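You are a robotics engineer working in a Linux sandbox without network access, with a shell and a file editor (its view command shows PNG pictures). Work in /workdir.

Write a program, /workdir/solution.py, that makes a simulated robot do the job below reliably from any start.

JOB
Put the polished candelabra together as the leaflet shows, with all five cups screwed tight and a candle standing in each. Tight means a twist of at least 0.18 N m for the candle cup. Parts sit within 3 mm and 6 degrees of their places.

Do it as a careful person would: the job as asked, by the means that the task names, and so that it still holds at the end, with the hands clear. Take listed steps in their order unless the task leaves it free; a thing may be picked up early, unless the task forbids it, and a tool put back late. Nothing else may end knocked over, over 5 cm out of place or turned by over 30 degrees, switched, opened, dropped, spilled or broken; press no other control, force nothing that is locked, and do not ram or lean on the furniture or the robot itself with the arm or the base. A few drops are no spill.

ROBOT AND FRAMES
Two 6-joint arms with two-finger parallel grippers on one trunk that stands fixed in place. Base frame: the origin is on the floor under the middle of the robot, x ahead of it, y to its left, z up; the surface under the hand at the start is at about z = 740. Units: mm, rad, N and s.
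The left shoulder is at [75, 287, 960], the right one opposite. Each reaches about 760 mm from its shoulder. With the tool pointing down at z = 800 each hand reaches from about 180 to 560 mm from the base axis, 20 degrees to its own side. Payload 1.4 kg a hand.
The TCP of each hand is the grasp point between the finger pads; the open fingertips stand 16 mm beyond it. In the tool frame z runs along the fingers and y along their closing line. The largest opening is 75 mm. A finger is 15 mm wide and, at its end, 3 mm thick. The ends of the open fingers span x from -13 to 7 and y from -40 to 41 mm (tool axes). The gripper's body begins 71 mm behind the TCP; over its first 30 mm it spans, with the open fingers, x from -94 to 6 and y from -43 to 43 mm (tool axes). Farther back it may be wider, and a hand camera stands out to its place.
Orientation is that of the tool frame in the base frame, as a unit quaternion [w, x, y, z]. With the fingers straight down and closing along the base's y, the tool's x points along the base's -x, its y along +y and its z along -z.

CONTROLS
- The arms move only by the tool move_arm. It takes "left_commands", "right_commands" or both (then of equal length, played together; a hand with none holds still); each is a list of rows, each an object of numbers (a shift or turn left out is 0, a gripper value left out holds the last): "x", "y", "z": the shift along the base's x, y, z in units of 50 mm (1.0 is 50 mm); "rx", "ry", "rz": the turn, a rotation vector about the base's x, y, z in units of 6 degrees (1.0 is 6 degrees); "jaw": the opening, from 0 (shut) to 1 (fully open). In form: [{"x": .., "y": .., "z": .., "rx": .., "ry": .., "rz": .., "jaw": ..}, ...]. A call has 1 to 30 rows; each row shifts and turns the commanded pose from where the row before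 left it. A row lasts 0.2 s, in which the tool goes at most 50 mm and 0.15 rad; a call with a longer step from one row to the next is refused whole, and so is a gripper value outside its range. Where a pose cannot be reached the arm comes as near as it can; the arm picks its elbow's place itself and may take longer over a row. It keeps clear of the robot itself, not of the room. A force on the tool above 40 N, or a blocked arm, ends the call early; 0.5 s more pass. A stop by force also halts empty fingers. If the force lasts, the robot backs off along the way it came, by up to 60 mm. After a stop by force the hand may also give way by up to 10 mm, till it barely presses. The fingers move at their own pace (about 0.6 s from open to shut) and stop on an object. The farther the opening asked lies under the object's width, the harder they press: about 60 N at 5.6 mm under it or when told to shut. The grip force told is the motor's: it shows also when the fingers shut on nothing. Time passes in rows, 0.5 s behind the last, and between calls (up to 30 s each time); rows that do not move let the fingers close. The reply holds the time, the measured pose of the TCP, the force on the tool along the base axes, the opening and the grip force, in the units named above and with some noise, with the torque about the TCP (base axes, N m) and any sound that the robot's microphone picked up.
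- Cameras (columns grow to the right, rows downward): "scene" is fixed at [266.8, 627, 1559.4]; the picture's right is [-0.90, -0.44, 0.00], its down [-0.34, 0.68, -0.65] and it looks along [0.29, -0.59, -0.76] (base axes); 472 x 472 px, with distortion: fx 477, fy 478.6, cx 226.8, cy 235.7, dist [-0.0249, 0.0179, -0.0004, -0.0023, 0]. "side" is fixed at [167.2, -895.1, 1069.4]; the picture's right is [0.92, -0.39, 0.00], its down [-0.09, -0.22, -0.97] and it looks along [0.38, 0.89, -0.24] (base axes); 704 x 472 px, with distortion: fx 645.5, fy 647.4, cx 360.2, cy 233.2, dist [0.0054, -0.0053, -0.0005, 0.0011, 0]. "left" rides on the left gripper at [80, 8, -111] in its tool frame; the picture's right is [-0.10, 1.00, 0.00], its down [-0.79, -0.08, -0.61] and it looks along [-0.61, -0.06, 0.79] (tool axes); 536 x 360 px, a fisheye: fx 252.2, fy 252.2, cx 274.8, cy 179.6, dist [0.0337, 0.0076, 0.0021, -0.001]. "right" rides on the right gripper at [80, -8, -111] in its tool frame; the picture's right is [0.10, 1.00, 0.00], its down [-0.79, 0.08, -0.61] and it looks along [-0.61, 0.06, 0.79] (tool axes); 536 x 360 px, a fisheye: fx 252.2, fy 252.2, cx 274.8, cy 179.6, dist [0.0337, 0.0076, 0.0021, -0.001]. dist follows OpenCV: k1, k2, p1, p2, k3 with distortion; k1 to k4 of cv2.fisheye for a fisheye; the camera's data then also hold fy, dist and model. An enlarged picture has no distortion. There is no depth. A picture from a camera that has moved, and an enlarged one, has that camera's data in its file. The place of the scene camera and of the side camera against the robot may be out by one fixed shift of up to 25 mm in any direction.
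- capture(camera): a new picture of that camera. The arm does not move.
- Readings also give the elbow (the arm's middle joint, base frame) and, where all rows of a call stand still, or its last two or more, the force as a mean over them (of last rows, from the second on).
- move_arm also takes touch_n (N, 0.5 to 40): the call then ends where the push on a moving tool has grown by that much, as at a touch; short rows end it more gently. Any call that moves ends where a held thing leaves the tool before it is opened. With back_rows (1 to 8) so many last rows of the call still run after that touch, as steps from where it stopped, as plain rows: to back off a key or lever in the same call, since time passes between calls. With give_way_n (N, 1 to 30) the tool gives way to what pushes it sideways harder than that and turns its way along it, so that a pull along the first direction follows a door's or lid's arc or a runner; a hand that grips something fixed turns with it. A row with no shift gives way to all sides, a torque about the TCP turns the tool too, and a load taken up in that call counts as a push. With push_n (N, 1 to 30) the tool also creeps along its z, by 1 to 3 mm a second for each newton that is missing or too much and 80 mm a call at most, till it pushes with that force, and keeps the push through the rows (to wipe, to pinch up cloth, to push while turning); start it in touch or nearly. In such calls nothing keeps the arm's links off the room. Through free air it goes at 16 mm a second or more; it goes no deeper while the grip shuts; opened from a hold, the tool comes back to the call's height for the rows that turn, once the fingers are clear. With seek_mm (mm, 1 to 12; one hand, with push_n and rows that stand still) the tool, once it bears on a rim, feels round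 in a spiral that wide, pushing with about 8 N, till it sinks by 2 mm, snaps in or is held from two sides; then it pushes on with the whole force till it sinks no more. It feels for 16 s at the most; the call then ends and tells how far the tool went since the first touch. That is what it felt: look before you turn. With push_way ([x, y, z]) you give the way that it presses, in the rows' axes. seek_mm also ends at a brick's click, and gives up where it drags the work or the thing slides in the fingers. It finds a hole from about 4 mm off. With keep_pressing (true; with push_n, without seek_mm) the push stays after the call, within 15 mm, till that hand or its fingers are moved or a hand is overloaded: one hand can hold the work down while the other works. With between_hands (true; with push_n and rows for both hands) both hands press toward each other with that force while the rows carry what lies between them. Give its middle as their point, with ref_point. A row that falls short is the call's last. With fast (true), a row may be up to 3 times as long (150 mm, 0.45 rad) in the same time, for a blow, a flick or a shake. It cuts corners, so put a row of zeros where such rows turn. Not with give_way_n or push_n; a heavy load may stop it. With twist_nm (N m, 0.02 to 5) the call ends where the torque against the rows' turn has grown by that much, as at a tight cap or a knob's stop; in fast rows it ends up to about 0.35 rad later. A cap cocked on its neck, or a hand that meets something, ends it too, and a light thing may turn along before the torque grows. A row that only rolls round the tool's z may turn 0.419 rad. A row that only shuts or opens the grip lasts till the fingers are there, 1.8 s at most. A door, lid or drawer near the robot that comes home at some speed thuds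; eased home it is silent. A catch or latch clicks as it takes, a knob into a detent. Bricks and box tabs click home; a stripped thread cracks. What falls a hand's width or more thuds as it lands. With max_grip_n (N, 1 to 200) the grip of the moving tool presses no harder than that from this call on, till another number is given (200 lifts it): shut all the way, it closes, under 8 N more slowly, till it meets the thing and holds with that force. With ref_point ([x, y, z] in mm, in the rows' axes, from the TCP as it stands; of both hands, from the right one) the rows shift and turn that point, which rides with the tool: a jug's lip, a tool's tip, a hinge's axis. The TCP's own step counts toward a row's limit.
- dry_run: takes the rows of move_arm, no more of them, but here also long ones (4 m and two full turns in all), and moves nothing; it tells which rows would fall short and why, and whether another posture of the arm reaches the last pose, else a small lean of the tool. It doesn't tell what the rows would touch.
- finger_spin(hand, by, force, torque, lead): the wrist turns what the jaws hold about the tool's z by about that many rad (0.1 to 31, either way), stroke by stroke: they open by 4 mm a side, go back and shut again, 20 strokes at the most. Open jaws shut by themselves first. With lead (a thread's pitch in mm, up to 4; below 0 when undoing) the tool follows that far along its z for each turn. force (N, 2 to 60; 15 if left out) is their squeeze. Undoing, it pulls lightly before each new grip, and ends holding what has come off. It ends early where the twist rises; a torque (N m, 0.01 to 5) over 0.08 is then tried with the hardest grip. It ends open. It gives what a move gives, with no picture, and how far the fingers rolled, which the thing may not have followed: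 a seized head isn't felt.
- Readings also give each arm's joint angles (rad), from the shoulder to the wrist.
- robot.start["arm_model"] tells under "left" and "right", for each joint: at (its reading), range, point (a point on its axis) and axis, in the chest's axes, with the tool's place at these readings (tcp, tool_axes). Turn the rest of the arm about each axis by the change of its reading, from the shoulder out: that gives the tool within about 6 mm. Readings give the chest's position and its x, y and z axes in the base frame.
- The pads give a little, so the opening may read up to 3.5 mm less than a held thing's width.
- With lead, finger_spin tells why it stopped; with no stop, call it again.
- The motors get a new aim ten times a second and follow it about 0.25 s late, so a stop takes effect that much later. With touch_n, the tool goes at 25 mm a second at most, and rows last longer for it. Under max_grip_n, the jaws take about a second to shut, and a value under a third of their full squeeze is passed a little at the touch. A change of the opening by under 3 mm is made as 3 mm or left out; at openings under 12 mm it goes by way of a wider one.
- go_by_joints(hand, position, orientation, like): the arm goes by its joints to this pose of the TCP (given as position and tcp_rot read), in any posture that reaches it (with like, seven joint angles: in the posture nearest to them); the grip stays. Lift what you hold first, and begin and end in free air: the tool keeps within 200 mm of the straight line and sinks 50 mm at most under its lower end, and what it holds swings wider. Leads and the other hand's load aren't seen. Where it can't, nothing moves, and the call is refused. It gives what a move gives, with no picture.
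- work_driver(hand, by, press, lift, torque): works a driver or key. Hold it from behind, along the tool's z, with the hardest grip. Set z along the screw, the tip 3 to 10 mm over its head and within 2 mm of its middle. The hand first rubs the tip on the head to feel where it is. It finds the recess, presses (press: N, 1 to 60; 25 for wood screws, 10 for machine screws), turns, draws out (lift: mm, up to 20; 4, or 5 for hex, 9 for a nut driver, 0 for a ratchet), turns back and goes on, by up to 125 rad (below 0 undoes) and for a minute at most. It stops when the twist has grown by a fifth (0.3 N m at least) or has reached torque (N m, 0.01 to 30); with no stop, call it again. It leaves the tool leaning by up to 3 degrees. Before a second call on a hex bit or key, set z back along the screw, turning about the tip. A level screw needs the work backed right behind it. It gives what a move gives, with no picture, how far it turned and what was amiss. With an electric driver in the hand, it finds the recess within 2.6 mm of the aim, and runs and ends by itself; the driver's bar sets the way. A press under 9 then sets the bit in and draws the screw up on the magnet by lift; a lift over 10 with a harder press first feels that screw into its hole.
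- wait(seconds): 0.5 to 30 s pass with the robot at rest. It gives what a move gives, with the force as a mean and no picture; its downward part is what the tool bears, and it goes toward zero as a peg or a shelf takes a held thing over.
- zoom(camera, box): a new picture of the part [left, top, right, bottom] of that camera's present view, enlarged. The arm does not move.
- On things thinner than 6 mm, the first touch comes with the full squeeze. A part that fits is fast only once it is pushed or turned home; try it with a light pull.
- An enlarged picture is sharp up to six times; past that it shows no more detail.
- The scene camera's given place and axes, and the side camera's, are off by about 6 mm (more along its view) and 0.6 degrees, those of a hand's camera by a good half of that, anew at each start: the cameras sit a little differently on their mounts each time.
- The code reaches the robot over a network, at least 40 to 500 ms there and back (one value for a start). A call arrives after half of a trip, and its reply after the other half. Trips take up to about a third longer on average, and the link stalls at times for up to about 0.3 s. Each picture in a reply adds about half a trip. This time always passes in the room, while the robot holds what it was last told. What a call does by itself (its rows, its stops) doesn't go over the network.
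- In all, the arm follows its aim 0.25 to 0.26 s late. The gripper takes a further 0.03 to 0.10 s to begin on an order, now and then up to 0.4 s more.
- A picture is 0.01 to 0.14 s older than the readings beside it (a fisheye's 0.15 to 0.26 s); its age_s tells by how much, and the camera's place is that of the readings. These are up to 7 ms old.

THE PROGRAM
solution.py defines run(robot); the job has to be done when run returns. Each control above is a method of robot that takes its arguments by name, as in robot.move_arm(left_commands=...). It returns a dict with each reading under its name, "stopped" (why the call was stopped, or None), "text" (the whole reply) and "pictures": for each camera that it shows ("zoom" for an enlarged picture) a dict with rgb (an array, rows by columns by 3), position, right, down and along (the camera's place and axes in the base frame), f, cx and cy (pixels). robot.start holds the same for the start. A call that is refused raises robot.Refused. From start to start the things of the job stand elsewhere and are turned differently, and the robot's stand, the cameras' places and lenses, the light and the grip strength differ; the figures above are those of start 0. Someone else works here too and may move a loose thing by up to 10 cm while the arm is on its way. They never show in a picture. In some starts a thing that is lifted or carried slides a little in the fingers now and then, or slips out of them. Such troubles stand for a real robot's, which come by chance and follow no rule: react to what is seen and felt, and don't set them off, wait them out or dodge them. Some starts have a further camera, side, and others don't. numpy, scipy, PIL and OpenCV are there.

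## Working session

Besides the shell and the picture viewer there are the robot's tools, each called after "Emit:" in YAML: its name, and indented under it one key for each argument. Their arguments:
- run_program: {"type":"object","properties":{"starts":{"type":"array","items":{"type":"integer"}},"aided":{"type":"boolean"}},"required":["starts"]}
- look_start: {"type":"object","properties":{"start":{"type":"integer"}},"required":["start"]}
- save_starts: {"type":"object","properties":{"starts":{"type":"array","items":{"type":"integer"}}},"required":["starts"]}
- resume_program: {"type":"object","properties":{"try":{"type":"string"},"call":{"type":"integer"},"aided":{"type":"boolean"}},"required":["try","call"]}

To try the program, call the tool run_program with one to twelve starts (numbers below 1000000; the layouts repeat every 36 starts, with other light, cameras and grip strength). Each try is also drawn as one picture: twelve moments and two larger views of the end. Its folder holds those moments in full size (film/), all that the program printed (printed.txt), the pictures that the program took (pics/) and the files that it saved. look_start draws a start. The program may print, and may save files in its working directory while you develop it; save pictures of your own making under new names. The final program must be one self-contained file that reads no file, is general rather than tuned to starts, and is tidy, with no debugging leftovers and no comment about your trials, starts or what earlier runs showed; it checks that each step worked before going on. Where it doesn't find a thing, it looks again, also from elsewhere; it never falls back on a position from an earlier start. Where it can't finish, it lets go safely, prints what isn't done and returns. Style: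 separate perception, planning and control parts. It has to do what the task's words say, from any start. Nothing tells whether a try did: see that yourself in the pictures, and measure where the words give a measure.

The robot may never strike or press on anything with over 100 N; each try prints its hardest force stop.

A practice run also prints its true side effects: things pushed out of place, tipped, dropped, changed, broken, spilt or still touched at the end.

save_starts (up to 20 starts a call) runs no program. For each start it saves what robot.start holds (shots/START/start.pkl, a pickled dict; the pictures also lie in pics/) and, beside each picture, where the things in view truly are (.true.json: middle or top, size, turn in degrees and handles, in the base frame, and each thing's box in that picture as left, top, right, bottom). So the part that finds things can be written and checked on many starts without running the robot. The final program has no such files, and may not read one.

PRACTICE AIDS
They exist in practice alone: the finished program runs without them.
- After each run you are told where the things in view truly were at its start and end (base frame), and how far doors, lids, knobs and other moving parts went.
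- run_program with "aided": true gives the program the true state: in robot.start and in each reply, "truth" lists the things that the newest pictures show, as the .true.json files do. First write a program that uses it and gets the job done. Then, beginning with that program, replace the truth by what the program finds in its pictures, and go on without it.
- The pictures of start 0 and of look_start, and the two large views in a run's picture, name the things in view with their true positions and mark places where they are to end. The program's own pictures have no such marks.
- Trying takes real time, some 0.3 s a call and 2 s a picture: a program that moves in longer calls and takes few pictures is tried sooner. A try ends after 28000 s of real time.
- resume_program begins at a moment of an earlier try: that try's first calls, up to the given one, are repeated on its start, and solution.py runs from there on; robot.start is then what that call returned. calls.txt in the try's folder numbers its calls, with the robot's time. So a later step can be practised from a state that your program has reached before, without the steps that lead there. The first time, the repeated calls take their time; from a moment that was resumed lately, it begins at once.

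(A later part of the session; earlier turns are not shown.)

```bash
        self.errors[-6:] *= keep
        self.belief.fade(self.index[-6:], keep, self.REST * np.sqrt(1 - keep ** 2))
        self.read, self.joints, self.true = read, joints, None

    def sag_arms(self, joints):
        T, points, axes = self.chain.links(joints)
        outward = np.cross(axes[1], UP)
        return np.array([(points[4] - points[1]) @ outward / 300,
                         (points[4] - points[2]) @ outward / 300,
                         (T[:3, 3] - points[3]) @ outward / 100])

    def true_of(self, read, joints):
        e = self.errors
        bent = joints + e[:6] + np.r_[0, e[11:14] * self.sag_arms(joints), 0, 0]
        T = self.chain.links(bent)[0] @ inverse(self.chain.links(joints)[0]) @ read
        T = shifted(turned_about(T, self.chain.root, np.r_[e[9:11], 0]), e[6:9])
        return twisted(T, e[-6:])

    def read_for(self, true, joints=None):
        """The reading, and the joints, at which the hand truly has this pose."""
        read = twisted(true, twist_between(self.world(), self.read))
        joints = self.joints if joints is None else joints
        for _ in range(3):
            joints = self.chain.solve(read, joints)[0]
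            read = twisted(read, twist_between(self.true_of(read, joints), true))
        return read, joints

    def world(self):
        if self.true is None:
            self.true = self.true_of(self.read, self.joints)
        return self.true

    def at(self):
        return self.world()[:3, 3]

    def jacobian(self, point):
        by_joints = self.chain.jacobian(self.joints + self.errors[:6])[1]
        by_footing = lever(self.at() - self.chain.root)[:, :5]
        own = np.c_[by_joints, by_footing, by_joints[:, 1:4] * self.sag_arms(self.joints),
                    np.eye(6)]
        J = np.zeros((6, len(self.belief.cov)))
        J[:, self.index] = lever(point - self.at()) @ own
        return J

    def nudge(self, errors):
        self.errors += errors
        self.true = None


class Fit:
    """Lays the outlines of some things on the edges of one picture.

    The unknowns y are independent and of unit variance; spread @ y gives each thing's twist
    against the camera.
    """

    def __init__(self, belief, camera, view, things, screens):
        self.view, self.things, self.screens = view, things, screens
        view.pose = camera.world()
        self.poses = [thing.world() for thing in things]
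        self.random = np.random.default_rng(0)
        relative = np.vstack([t.jacobian(t.at()) - camera.jacobian(t.at()) for t in things])
        cov = relative @ belief.cov @ relative.T + block_diag(*map(self.shape_error, things))
        size = np.tile([1, 1, 1, 50, 50, 50], len(things))
        values, vectors = np.linalg.eigh(cov * size * size[:, None])
        vectors, values = vectors[:, values > 1e-4], values[values > 1e-4]
        self.spread = vectors * np.sqrt(values) / size[:, None]
        self.gain = belief.cov @ relative.T @ (vectors / np.sqrt(values) * size[:, None])
        self.y, self.cov = np.zeros(len(values)), np.eye(len(values))
        self.scores, self.counts = np.zeros(len(things)), np.zeros(len(things))
        self.score = 0.0

    def shape_error(self, thing):
        """What slightly wrong sizes and blurred edges may do to a thing's apparent pose."""
        line = thing.centre() - self.view.pose[:3, 3]
        pixel = 1 / self.view.scale_at(thing.centre())
        depth = (0.03 + 0.15 * pixel) / thing.shape.radius
        return block_diag(np.eye(3) * (0.03 + 0.1 * pixel) ** 2 + np.outer(line, line) * depth ** 2,
                          np.eye(3) * (1.5 * depth) ** 2)

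    def moved(self, y):
        return [twisted(T, t) for T, t in zip(self.poses, (self.spread @ y).reshape(-1, 6))]

    def outlines(self, y):
        """Visible outline points: pixels, normals, pixels per unknown, and the thing of each."""
        view, eye = self.view, self.view.pose[:3, 3]
        placed = [(thing.shape, T) for thing, T in zip(self.things, self.moved(y))]
        points, tangents, owners = [], [], []
        for k, (shape, T) in enumerate(placed):
            step = max(0.6, 4 / view.scale_at(to_world(T, shape.centre)))
            p, t = shape.outline(to_local(T, eye), step)
            points.append(to_world(T, p))
            tangents.append(t @ T[:3, :3].T)
            owners.append(np.full(len(p), k))
        points, tangents, owners = np.vstack(points), np.vstack(tangents), np.concatenate(owners)
        seen = np.flatnonzero(view.shows(view.project(points)))
        for shape, T in placed + self.screens:
            if len(seen):
                seen = seen[~shape.hides(to_local(T, points[seen]), to_local(T, eye))]
        seen = seen[::len(seen) // 1200 + 1]
        points, tangents, owners = points[seen], tangents[seen], owners[seen]
        motion = view.motion(points)
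        normals = unit(np.einsum("nij,nj->ni", motion, tangents))[:, ::-1] * [1, -1]
        arms = points - np.array([T[:3, 3] for _, T in placed])[owners]
        motion = np.concatenate([motion, np.cross(arms[:, None], motion)], 2)
        motion = motion @ self.spread.reshape(len(placed), 6, -1)[owners]
        return view.project(points), normals, motion, owners

    def first_guesses(self):
        """Where the whole outline may lie; searched in the picture if that is very unsure."""
        pixels, normals, motion, _ = self.outlines(self.y)
        if len(pixels) < 15:
            return []
        whole = motion.mean(0)
        reach = 3 * np.linalg.norm(whole, 2)
        if reach < 12:
            return [(self.y, self.cov)]
        size = np.linalg.det(np.cov(pixels.T)) ** 0.25
        shrink = int(np.clip(round(min(reach / 12, size / 14)), 1, 5))
        gain = whole.T @ np.linalg.inv(whole @ whole.T + np.eye(2) * (1.5 * shrink) ** 2)
        return [(gain @ shift, self.cov - gain @ whole)
                for shift in self.view.best_shifts(pixels, normals, min(reach, 250), shrink)]

    def refine(self, y, doubt):
        """One round: find the edges near the outline, then the unknowns that most agree with."""
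        pixels, normals, motion, owners = self.outlines(y)
        if len(pixels) < 15:
            return None
        J = np.einsum("ni,nij->nj", normals, motion)
        reach = np.clip(2.5 * np.percentile(np.sqrt(((J @ doubt) * J).sum(1)), 85), 4, 30)
        offsets, strengths = self.view.edges_along(pixels, normals, reach)
        fine = max(0.7, reach / 14)
        coarse = max(fine, reach / 5)
        weight = min(0.2, 50 / len(J))

        def agreement(steps, width):
            return strengths * np.exp(-0.5 * ((offsets - (steps @ J.T)[..., None]) / width) ** 2)

        draws = self.random.normal(size=(500, len(y))) * self.random.uniform(0.3, 1.2, (500, 1))
        draws = draws @ np.linalg.cholesky(doubt + 1e-10 * np.eye(len(y))).T
        grid = np.arange(-reach - 4 * coarse, reach + 4 * coarse, coarse / 2)
        table = (strengths[:, None]
                 * np.exp(-0.5 * ((grid[:, None] - offsets[:, None]) / coarse) ** 2)).max(2)
        cells = np.clip(np.round((draws @ J.T - grid[0]) / (coarse / 2)), 0, len(grid) - 1)
        rank = np.argsort(-table[np.arange(len(J)), cells.astype(int)].sum(1))
        steps = np.vstack([np.zeros(len(y)), draws[rank[:9]]])
        for width in np.r_[np.geomspace(coarse, fine, 6), fine, fine]:
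            shares = agreement(steps, width)
            shares *= weight / width ** 2 / (shares.sum(2, keepdims=True) + 0.15)
            info = J.T @ (shares.sum(2)[..., None] * J) + np.eye(len(y))
            steps = np.linalg.solve(info, ((shares * offsets).sum(2) @ J - y)[..., None])[..., 0]
        hits = agreement(steps, 1.3 * fine).max(2)
        k = np.argmax(3 * weight * hits.sum(1) - 0.5 * ((y + steps) ** 2).sum(1))
        return y + steps[k], np.linalg.inv(info[k]), hits[k], owners

    def solve(self, guesses=None):
        for y, doubt in self.first_guesses() if guesses is None else guesses:
            for widen in (25, 9, 4):
                result = self.refine(y, doubt)
                if result is None:
                    break
                y, cov, hits, owners = result
                doubt = np.linalg.inv(np.linalg.inv(cov) / widen + np.eye(len(y)))
            if result is not None and hits.mean() > self.score:
                self.y, self.cov, self.score = y, cov, hits.mean()
                self.counts = np.bincount(owners, minlength=len(self.things))
                self.scores = (np.bincount(owners, hits, len(self.things))
                               / np.maximum(self.counts, 1))
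        return self

    def largest_shift(self):
        return np.abs((self.spread @ self.y).reshape(-1, 6) * [1, 1, 1, 100, 100, 100]).max()

    def commit(self, belief):
        belief.correct(self.gain @ self.y)
        belief.cov -= self.gain @ (np.eye(len(self.y)) - self.cov) @ self.gain.T
        belief.cov = (belief.cov + belief.cov.T) / 2


class Camera(Frame):
    def __init__(self, belief, name, picture, tool=None):
        self.name, self.lens = name, View(picture)
        if tool:
            local, sigma = inverse(tool.read) @ self.lens.pose, [3.5] * 3 + [0.007] * 3
        else:
            local, sigma = self.lens.pose, [14] * 3 + [0.012] * 3
        super().__init__(belief, tool, local, sigma)

    def box_around(self, points, margin):
        """The square of this camera's picture that holds the points, or None if it misses them."""
        self.lens.pose = self.world()
        pixels = self.lens.project(points)
        pixels = pixels[self.lens.shows(pixels)]
        if len(pixels) < 0.3 * len(points):
            return None
        middle = (pixels.min(0) + pixels.max(0)) / 2
        half = np.ptp(pixels, axis=0).max() / 2 + margin * self.lens.scale_at(points.mean(0))
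        half = np.clip(half, 42, self.lens.size.min() / 2 - 1)
        middle = np.clip(middle, half, self.lens.size - half)
        return [int(v) for v in np.r_[middle - half, middle + half]]


class Scene:
    """What is known of the room, and the means to look at it."""

    GOOD = 0.38

    def __init__(self, link, belief, hands):
        self.link, self.belief, self.hands = link, belief, hands
        self.cameras = {name: Camera(belief, name, picture,
                                     hands[name].frame if name in hands else None)
                        for name, picture in link.start["pictures"].items()}
        self.fixed = [camera for name, camera in self.cameras.items() if name not in hands]
        self.things = []

    def add(self, kind, parent, local, sigma):
        self.things.append(Thing(self.belief, kind, parent, local, sigma))
        return self.things[-1]

    def family(self, root):
        """A thing and all that rests on it."""
        return [root] + [t for child in self.things if child.parent is root
                         for t in self.family(child)]

    def screens(self, camera, but):
        """All that may stand between a camera and what it looks at."""
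        screens = [(t.shape, t.world()) for t in self.things if t not in but]
        for name, hand in self.hands.items():
            if hand.fingers not in but:
                screens += hand.shapes(with_camera=name != camera.name)
        return screens

    def picture(self, camera, points=None, margin=5.0):
        """A new picture: enlarged round the points if there are any. None if they are not in view."""
        if points is None:
            return View(self.link.call("capture", camera=camera.name)["pictures"][camera.name])
        region = camera.box_around(points, margin)
        if region is None:
            return None
        return View(self.link.call("zoom", camera=camera.name, box=region)["pictures"]["zoom"])

    def fit(self, camera, view, things):
        return Fit(self.belief, camera, view, things, self.screens(camera, things))

    def accept(self, camera, fit):
        """Take a fit into the estimate. After a big change it is done again from there."""
        if fit.largest_shift() > 4:
            self.belief.correct(fit.gain @ fit.y)
            fit = self.fit(camera, fit.view, fit.things)
            near = np.minimum(1, 1.5 / np.linalg.norm(
                fit.spread * np.tile([1, 1, 1, 50, 50, 50], len(fit.things))[:, None], axis=0))
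            fit.solve([(fit.y, np.diag(near ** 2))])
        fit.commit(self.belief)
        return fit

    def observe(self, camera, view, things):
        """Fit things to a picture and learn from it. Gives the fit, or None if they aren't there."""
        if view is None:
            return None
        fit = self.fit(camera, view, things).solve()
        return self.accept(camera, fit) if fit.score > self.GOOD else None

    def doubt(self, a, b, point):
        """Covariance of the twist of one frame against another, about a point."""
        J = a.jacobian(point) - b.jacobian(point)
        return J @ self.belief.cov @ J.T

    def look(self, camera, things, points=None):
        """Zoom in on things, or on some points of them, and fit them."""
        if points is None:
            points = np.vstack([thing.cloud() for thing in things])
        margin = 3 + 2.5 * max(np.sqrt(np.linalg.eigvalsh(
            self.doubt(thing, camera, points.mean(0))[:3, :3])[-1]) for thing in things[:3])
        return self.observe(camera, self.picture(camera, points, margin), things)


EOF
cat > d_planning.py <<'EOF'
# ======================================================================================
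# Planning: reach, clearance, grasps and paths
# ======================================================================================

MOVING_JOINTS = [0, 1, 3, 4, 5, 6]
STAND_FRONT, STAND_TOP = 152.0, 857.0


class Chain:
    """The kinematics of one arm."""

    def __init__(self, start, side):
        model, chest = start["arm_model"][side], np.array(start["chest position"])
        self.zero = np.array(model["at"])[MOVING_JOINTS]
        self.limits = np.array(model["range"])[MOVING_JOINTS]
        self.points = np.array(model["point"])[MOVING_JOINTS] + chest
        self.axes = unit(np.array(model["axis"])[MOVING_JOINTS])
        axes = Rotation.from_matrix(np.array(model["tool_axes"]).T).as_matrix()
        self.tool = pose(axes, np.array(model["tcp"]) + chest)
        self.root = self.points[0]

    def links(self, joints):
        """The tool's pose, and a point and the direction of each joint's axis."""
        R, t = np.eye(3), np.zeros(3)
        points, axes = np.empty((6, 3)), np.empty((6, 3))
        for k, angle in enumerate(joints - self.zero):
            points[k], axes[k] = R @ self.points[k] + t, R @ self.axes[k]
            R = R @ turn(self.axes[k] * angle)
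            t = points[k] - R @ self.points[k]
        return pose(R, t) @ self.tool, points, axes

    def jacobian(self, joints):
        T, points, axes = self.links(joints)
        return T, np.vstack([np.cross(axes, T[:3, 3] - points).T, axes.T])

    def solve(self, goal, joints):
        """The joints for a pose, found from those given, and by how much they miss it."""
        size = np.array([1, 1, 1, 200, 200, 200])
        for _ in range(25):
            T, J = self.jacobian(joints)
            miss, J = twist_between(T, goal) * size, J * size[:, None]
            if np.linalg.norm(miss) < 0.02:
                break
            step = np.linalg.solve(J.T @ J + 9 * np.eye(6), J.T @ miss)
            joints = joints + step * min(1, 0.5 / np.abs(step).max())
            joints[2] = max(joints[2], 0.25)
        return joints, np.linalg.norm(miss)

    def ease(self, joints):
        """How far, in rad, the arm is from a joint's end or from being stretched out."""
        return min((joints - self.limits[:, 0]).min(), (self.limits[:, 1] - joints).min(),
                   (joints[2] - 0.4) / 2)

    def bearing(self, point):
        return heading(point - self.root)


def reach(hand, poses):
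    """The least ease of an arm over some true poses; negative if one is out of reach."""
    frame, least = hand.frame, np.inf
    joints, read, true = frame.joints, frame.read, frame.world()
    for T in poses:
        for _ in range(2):
            read = twisted(T, twist_between(true, read))
            joints, miss = frame.chain.solve(read, joints)
            if miss > 1:
                return -1.0
            true = frame.true_of(read, joints)
        least = min(least, frame.chain.ease(joints))
    return least


def room_clearance(points):
    """Distance of points from the table and from the robot's stand."""
    stand = np.maximum(points[:, 0] - STAND_FRONT, points[:, 2] - STAND_TOP)
    return min(points[:, 2].min() - TABLE, stand.min())


def clearance(T, width, obstacles, tips=True):
    """Distance of a gripper with this pose and opening from the room and from obstacle points."""
    local = to_local(T, obstacles)
    local = local[(np.abs(local - [5, 0, -110]) < [140, 100, 165]).all(1)]
    blocks = [(block, 0) for block in PALM_BLOCKS + CAMERA_BLOCKS]
    blocks += [(block, side * width / 2) for side in (1, -1) for block in FINGER_BLOCKS[side]]
    corners = np.vstack([block.cloud + [0, y, 0] for block, y in blocks])
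    least = room_clearance(to_world(T, corners if tips else corners[corners[:, 2] < 0]))
    if len(local):
        least = min(least, min(block.distance(local - [0, y, 0]).min() for block, y in blocks))
    return least


def between(A, B, step=20.0):
    """Poses from A to B, both included."""
    twist = twist_between(A, B)
    count = int(max(np.linalg.norm(twist[:3]), 120 * np.linalg.norm(twist[3:])) / step) + 2
    return [twisted(A, share * twist) for share in np.linspace(0, 1, count)]


EOF
cat > e_control.py <<'EOF'
# ======================================================================================
# Control: the link to the robot and the hands' moves
# ======================================================================================

class Link:
    """Passes calls to the robot and hands each new reading to the hands."""

    def __init__(self, robot):
        self.robot, self.start, self.reading = robot, robot.start, robot.start
        self.hands = []

    def call(self, name, **arguments):
        reply = getattr(self.robot, name)(**arguments)
        if "left_position" in reply:
            self.reading = reply
            for hand in self.hands:
                hand.frame.update(*hand.readings())
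        return reply


class Hand:
    def __init__(self, link, belief, side):
        self.link, self.side = link, side
        self.frame = ToolFrame(belief, Chain(link.start, side), *self.readings())
        self.fingers = Thing(belief, "fingers", self.frame, pose(), sigmas(0.3, 0.3, 0.002, 0.002),
                             OPEN_FINGERS)
        self.held = None
        link.hands.append(self)

    def value(self, name):
        return self.link.reading[f"{self.side}_{name}"]

    def readings(self):
        w, x, y, z = self.value("tcp_rot")
        return (pose(Rotation.from_quat([x, y, z, w]).as_matrix(), self.value("position")),
                np.array(self.value("joint angles"))[MOVING_JOINTS])

    def pose(self):
        return self.frame.world()

    def shapes(self, with_camera=True):
        T, half = self.pose(), self.value("width") / 2
        shapes = [(FINGER_SHAPES[side], shifted(T, side * half * T[:3, 1])) for side in (1, -1)]
        return shapes + [(PALM_SHAPE, T)] + [(CAMERA_SHAPE, T)] * with_camera

    def send(self, twists, jaw=None, **options):
        """Play twists, one to a row. Gives the reason if the call was stopped."""
        rows = [dict(zip(("x", "y", "z", "rx", "ry", "rz"),
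                         map(float, np.r_[t[:3] / 50, t[3:] / (6 * DEG)]))) for t in twists]
        if jaw is not None:
            rows[0]["jaw"] = float(np.clip(jaw / FULL_OPEN, 0, 1))
        for k in range(0, len(rows), 30):
            reply = self.link.call("move_arm", **{f"{self.side}_commands": rows[k:k + 30]},
                                   **options)
            if reply["stopped"]:
                return reply["stopped"]
        return None

    def move(self, *goals, step=35.0, jaw=None, **options):
        """Go through true poses on straight lines, easing in and out, by about step mm a row."""
        twists, here = [], self.frame.read
        joints = self.frame.joints
        for goal in goals:
            read, joints = self.frame.read_for(goal, joints)
            twist = twist_between(here, read)
            length = max(np.linalg.norm(twist[:3]), 270 * np.linalg.norm(twist[3:]))
            shares = np.ones(int(length / step) + 1)
            if length > step:
                shares = np.r_[0.4, shares, 0.4]
            twists += [twist * share / shares.sum() for share in shares]
            here = read
        return self.send(twists, jaw, **options)

    def settle(self, goal, within=0.4, tries=5):
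        """Correct what the joints' friction leaves. Gives the remaining miss in mm."""
        for attempt in range(tries + 1):
            miss = twist_between(self.pose(), goal)
            size = max(np.linalg.norm(miss[:2]), abs(miss[2]) / 2, 40 * np.linalg.norm(miss[3:]))
            if size < within or attempt == tries:
                return size
            self.move(goal)

    def open(self, width=FULL_OPEN):
        self.send([np.zeros(6)], jaw=width)

    def grip(self, force):
        self.send([np.zeros(6)], jaw=0, max_grip_n=force)
        return self.value("width")


EOF
cat > ../build.py <<'EOF'
import glob,sys
src=''.join(open(f).read() for f in sorted(glob.glob('/workdir/dev/src/*.py')))
open('/workdir/dev/core.py','w').write(src.rstrip()+'\n')
if 'final' in sys.argv: open('/workdir/solution.py','w').write(src.rstrip()+'\n')
EOF
cat > ../harness.py <<'EOF'
"dev only: logging, overlays, checkpoints"
import core, pickle, os, time, cv2, numpy as np
from core import *
from PIL import Image
np.set_printoptions(precision=2,suppress=True,linewidth=200)
S=dict(n=0,truth={},fits=0,draw=True,calls=[])
_call=core.Link.call
def call(self,name,**k):
    r=_call(self,name,**k); S['n']+=1; S['clock']=r.get('clock',S.get('clock'))
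    if 'truth' in r: S['truth']=r['truth']
    S['calls'].append((S['n'],name,k,{a:b for a,b in r.items() if a not in('pictures','text')}))
    if r.get('stopped'): print(f"   [{S['n']}] {name} STOPPED:",r['stopped'])
    extra=[l for l in r.get('text','').split('\n') if name not in('zoom','capture') and not l.startswith(('clock','left_','right_','chest','left joints','right joints','truth','stopped'))]
    if extra: print(f"   [{S['n']}] {name}:",' | '.join(extra)[:400])
    return r
core.Link.call=call
def overlay(fit):
    im=fit.view.rgb.copy()
    for p in fit.outlines(fit.y)[0]: cv2.circle(im,(int(p[0]*16),int(p[1]*16)),9,(0,255,255) if fit.score>core.Scene.GOOD else (255,0,255),-1,cv2.LINE_AA,4)
    return im
_solve=core.Fit.solve
def solve(self,guesses=None):
    t=time.process_time(); r=_solve(self,guesses); S['fits']+=1
    if guesses is None and S.get('verbose',True):
        d=(self.spread@self.y).reshape(-1,6)[0]; kinds=[t.kind for t in self.things]
        print(f"   [{S['n']}] fit {'+'.join(kinds) if len(kinds)<3 else kinds[0]+'+%d'%(len(kinds)-1)} f={self.view.focal[0]:.0f} score {self.score:.2f} n={int(self.counts.sum())} chi={np.linalg.norm(self.y):.1f} d={d[:3].round(2)} {np.degrees(d[3:]).round(1)}",(self.scores.round(2) if 1<len(kinds)<9 else ''),f'{time.process_time()-t:.1f}s')
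        if S['draw']:
            os.makedirs('ov',exist_ok=True); cv2.imwrite(f"ov/{S['n']:04d}_{S['fits']:04d}_{kinds[0]}.jpg",overlay(self)[...,::-1],[cv2.IMWRITE_JPEG_QUALITY,92])
    return r
core.Fit.solve=solve
def truth(kind):
    return [(t['centre'],t['yaw'],t['tilt']) for t in S['truth'] if t['name'].endswith(kind)]
def checkpoint(obj,link,name):
    robot=link.robot; link.robot=None
    pickle.dump((obj,S['n']),open(f'ck_{name}.pkl','wb')); link.robot=robot; print(f"== checkpoint {name} after call {S['n']} clock {S.get('clock')}",flush=True)
def restore(robot,run,name,link=lambda o:o.link):
    obj,n=pickle.load(open(f'/workdir/runs/{run}/ck_{name}.pkl','rb')); link(obj).robot=robot; S['n']=n; return obj
def dump(): pickle.dump(S['calls'],open('calls.pkl','wb'))
EOF
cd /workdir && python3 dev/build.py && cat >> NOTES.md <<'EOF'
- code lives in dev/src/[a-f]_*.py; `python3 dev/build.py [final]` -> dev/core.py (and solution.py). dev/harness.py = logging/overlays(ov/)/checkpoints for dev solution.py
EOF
cat > /tmp/t7.py <<'EOF'
import sys; sys.path.insert(0,'/workdir/dev')
from harness import *
import prof0
S['draw']=False; S['verbose']=False
class R: pass
res=[]
for s in (0,2,7,12):
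    data,st=pickle.load(open(f'/workdir/runs/005_start{s}/data.pkl','rb')); r=R(); r.start=st
    link=Link(r); B=Belief(); hands={h:Hand(link,B,h) for h in('left','right')}; sc=Scene(link,B,hands); W=prof0.world(st['truth'])
    T={k:sc.add(k,None,shifted(W[k][1],[0,0,-10 if k=='tray' else 0]),sigmas(.3,.02,1e-4,.002 if k=='tray' else .005)) for k in W}
    for k,(y,z) in TRAY_ROWS.items():
        for x in TRAY_COLUMNS: sc.add(k,T['tray'],pose(at=(x,y,z)),sigmas(.1,.02,.001))
    t0=time.time(); out={'left':[],'right':[]}
    for h in hands: hands[h].fingers.loosen(sigmas(3,3,.01,.01))
    for d in data:
        if not d['hand']: continue
        h=hands[d['hand']]; cam=sc.cameras[d['hand']]; h.frame.update(d['read'],d['q']); v=View(d['pic'])
        if d['tag']=='zoom' and len(out[d['hand']])<4: f=sc.observe(cam,v,[h.fingers])
        f=sc.observe(cam,v,sc.family(T['tray']) if d['hand']=='right' else [T[k] for k in('foot','cross','collar','baluster','sleeve')])
        out[d['hand']].append('--' if f is None else f'{f.score:.2f}/{np.linalg.norm(f.y):.0f}')
    for h in hands:
        print(s,h,' '.join(out[h][:26])); e=hands[h].frame.errors; print('    q',np.degrees(e[:6]),'base',e[6:9],np.degrees(e[9:11]),'sag',np.degrees(e[11:14]),'fingers',hands[h].fingers.local[:3,3],np.degrees(turn_vector(hands[h].fingers.local[:3,:3])))
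    print(time.time()-t0)
EOF
python3 /tmp/t7.py
```

```text
0 left 0.58/1 0.61/2 0.61/1 0.76/3 0.51/1 0.57/1 0.56/2 0.68/3 0.61/1 0.66/3 0.58/1 0.72/2 0.54/2 0.65/2 0.56/2 0.70/3 0.49/1 0.64/2 0.58/1 0.65/3 0.55/1 0.71/2 0.59/2 0.70/1 0.54/1 0.63/3
    q [ 0.06  0.08 -0.12 -1.    0.5   1.87] base [-5.22  0.52 -2.16] [ 0.1  -0.49] sag [0.17 0.05 0.09] fingers [ 0.27  0.07 -3.43] [ 0.39 -0.3  -0.07]
0 right 0.59/0 0.72/3 0.69/1 0.78/3 0.65/1 0.79/2 0.69/3 0.77/2 0.67/1 0.76/2 0.60/1 0.75/2 0.72/2 0.78/2 0.64/2 0.76/2 0.69/1 0.74/2 0.66/2 0.77/2 0.61/1 0.73/2 0.66/2 0.79/1 0.60/2 0.75/1
    q [ 0.38  0.4  -0.06  2.91  1.54 -2.12] base [12.36  3.7  -1.67] [-0.37 -0.73] sag [0.21 0.11 0.39] fingers [ 1.49 -0.13 -0.76] [-0.25 -0.45 -0.41]
22.612706899642944
2 left 0.68/1 0.70/3 0.66/2 0.78/3 0.62/1 0.69/2 0.63/1 0.78/2 0.70/1 0.79/2 0.63/4 0.77/2 0.63/2 0.75/2 0.67/1 0.79/2 0.62/3 0.73/3 0.67/2 0.81/2 0.72/2 0.82/2 0.68/1 0.79/2 0.64/2 0.74/3
    q [ 0.01  0.06 -0.08  2.27  1.7  -1.08] base [ 9.25 -4.81 -4.89] [-0.02 -0.91] sag [0.3  0.24 0.2 ] fingers [ 0.45 -0.25 -2.22] [ 0.2  -0.21 -0.03]
2 right 0.61/1 0.70/4 0.58/1 0.71/2 0.65/1 0.76/2 0.61/2 0.73/2 0.52/1 0.70/3 0.69/1 0.76/2 0.60/2 0.74/2 0.64/1 0.74/3 0.55/1 0.71/2 0.54/1 0.68/3 0.53/1 0.70/1 0.62/2 0.73/2 0.52/2 0.69/2
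    q [ 0.37  0.57  0.17 -1.93  1.01  0.29] base [-6.7  -0.34  0.15] [-0.16 -1.09] sag [0.12 0.05 0.23] fingers [ 1.12  0.08 -0.78] [-0.33 -0.4  -0.21]
20.86407995223999
7 left 0.68/1 0.74/2 0.67/1 0.78/3 0.65/2 0.80/3 0.73/1 0.83/2 0.66/1 0.78/2 0.67/1 0.77/3 0.70/1 0.78/3 0.67/2 0.84/1 0.63/1 0.73/2 0.63/1 0.80/2 0.67/1 0.81/2 0.71/1 0.85/2 0.57/1 0.75/3
    q [-0.09  0.39 -0.3  -1.12  0.28 -2.47] base [-5.14 -2.54 -3.1 ] [-0.16 -0.72] sag [0.17 0.15 0.05] fingers [ 0.82  0.48 -3.49] [ 0.4  -0.27  0.35]
7 right 0.67/1 0.77/3 0.65/2 0.78/2 0.70/1 0.78/3 0.66/1 0.78/2 0.72/1 0.80/3 0.68/2 0.78/2 0.69/1 0.78/3 0.63/1 0.78/3 0.70/1 0.79/2 0.68/4 0.81/1 0.66/1 0.77/2 0.75/1 0.77/2 0.67/2 0.79/2
    q [-0.14 -0.09 -0.3  -2.66 -0.15 -3.2 ] base [-14.37   1.19  -4.11] [-0.03 -0.61] sag [ 0.23 -0.31  0.15] fingers [ 1.2   0.05 -2.37] [-0.38 -0.38 -0.16]
20.899513244628906
12 left 0.69/1 0.70/2 0.70/1 0.83/3 0.63/1 0.72/2 0.67/2 0.74/2 0.65/3 0.80/2 0.68/1 0.79/4 0.64/1 0.76/2 0.64/1 0.79/3 0.60/1 0.77/2 0.67/2 0.81/2 0.70/2 0.84/1 0.65/1 0.76/3 0.68/1 0.72/2
    q [-0.29  0.35 -0.38  1.7  -0.36  0.32] base [ 5.46 -0.22 -3.71] [-0.12 -0.53] sag [0.21 0.02 0.27] fingers [ 0.82  0.27 -2.98] [ 0.09 -0.31  0.25]
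12 right 0.56/0 0.71/3 0.63/1 0.76/2 0.62/1 0.76/2 0.66/1 0.76/2 0.63/1 0.75/2 0.56/1 0.73/1 0.68/2 0.77/2 0.62/2 0.75/2 0.64/2 0.75/2 0.59/1 0.75/3 0.56/1 0.73/1 0.53/3 0.72/1 0.62/2 0.75/2
    q [ 0.04 -0.34  0.03  3.16  0.19  0.54] base [13.3  -0.2  -3.34] [-0.06 -0.14] sag [0.18 0.04 0.22] fingers [ 1.77 -0.08 -1.38] [-0.25 -0.36 -0.05]
19.925162076950073
```

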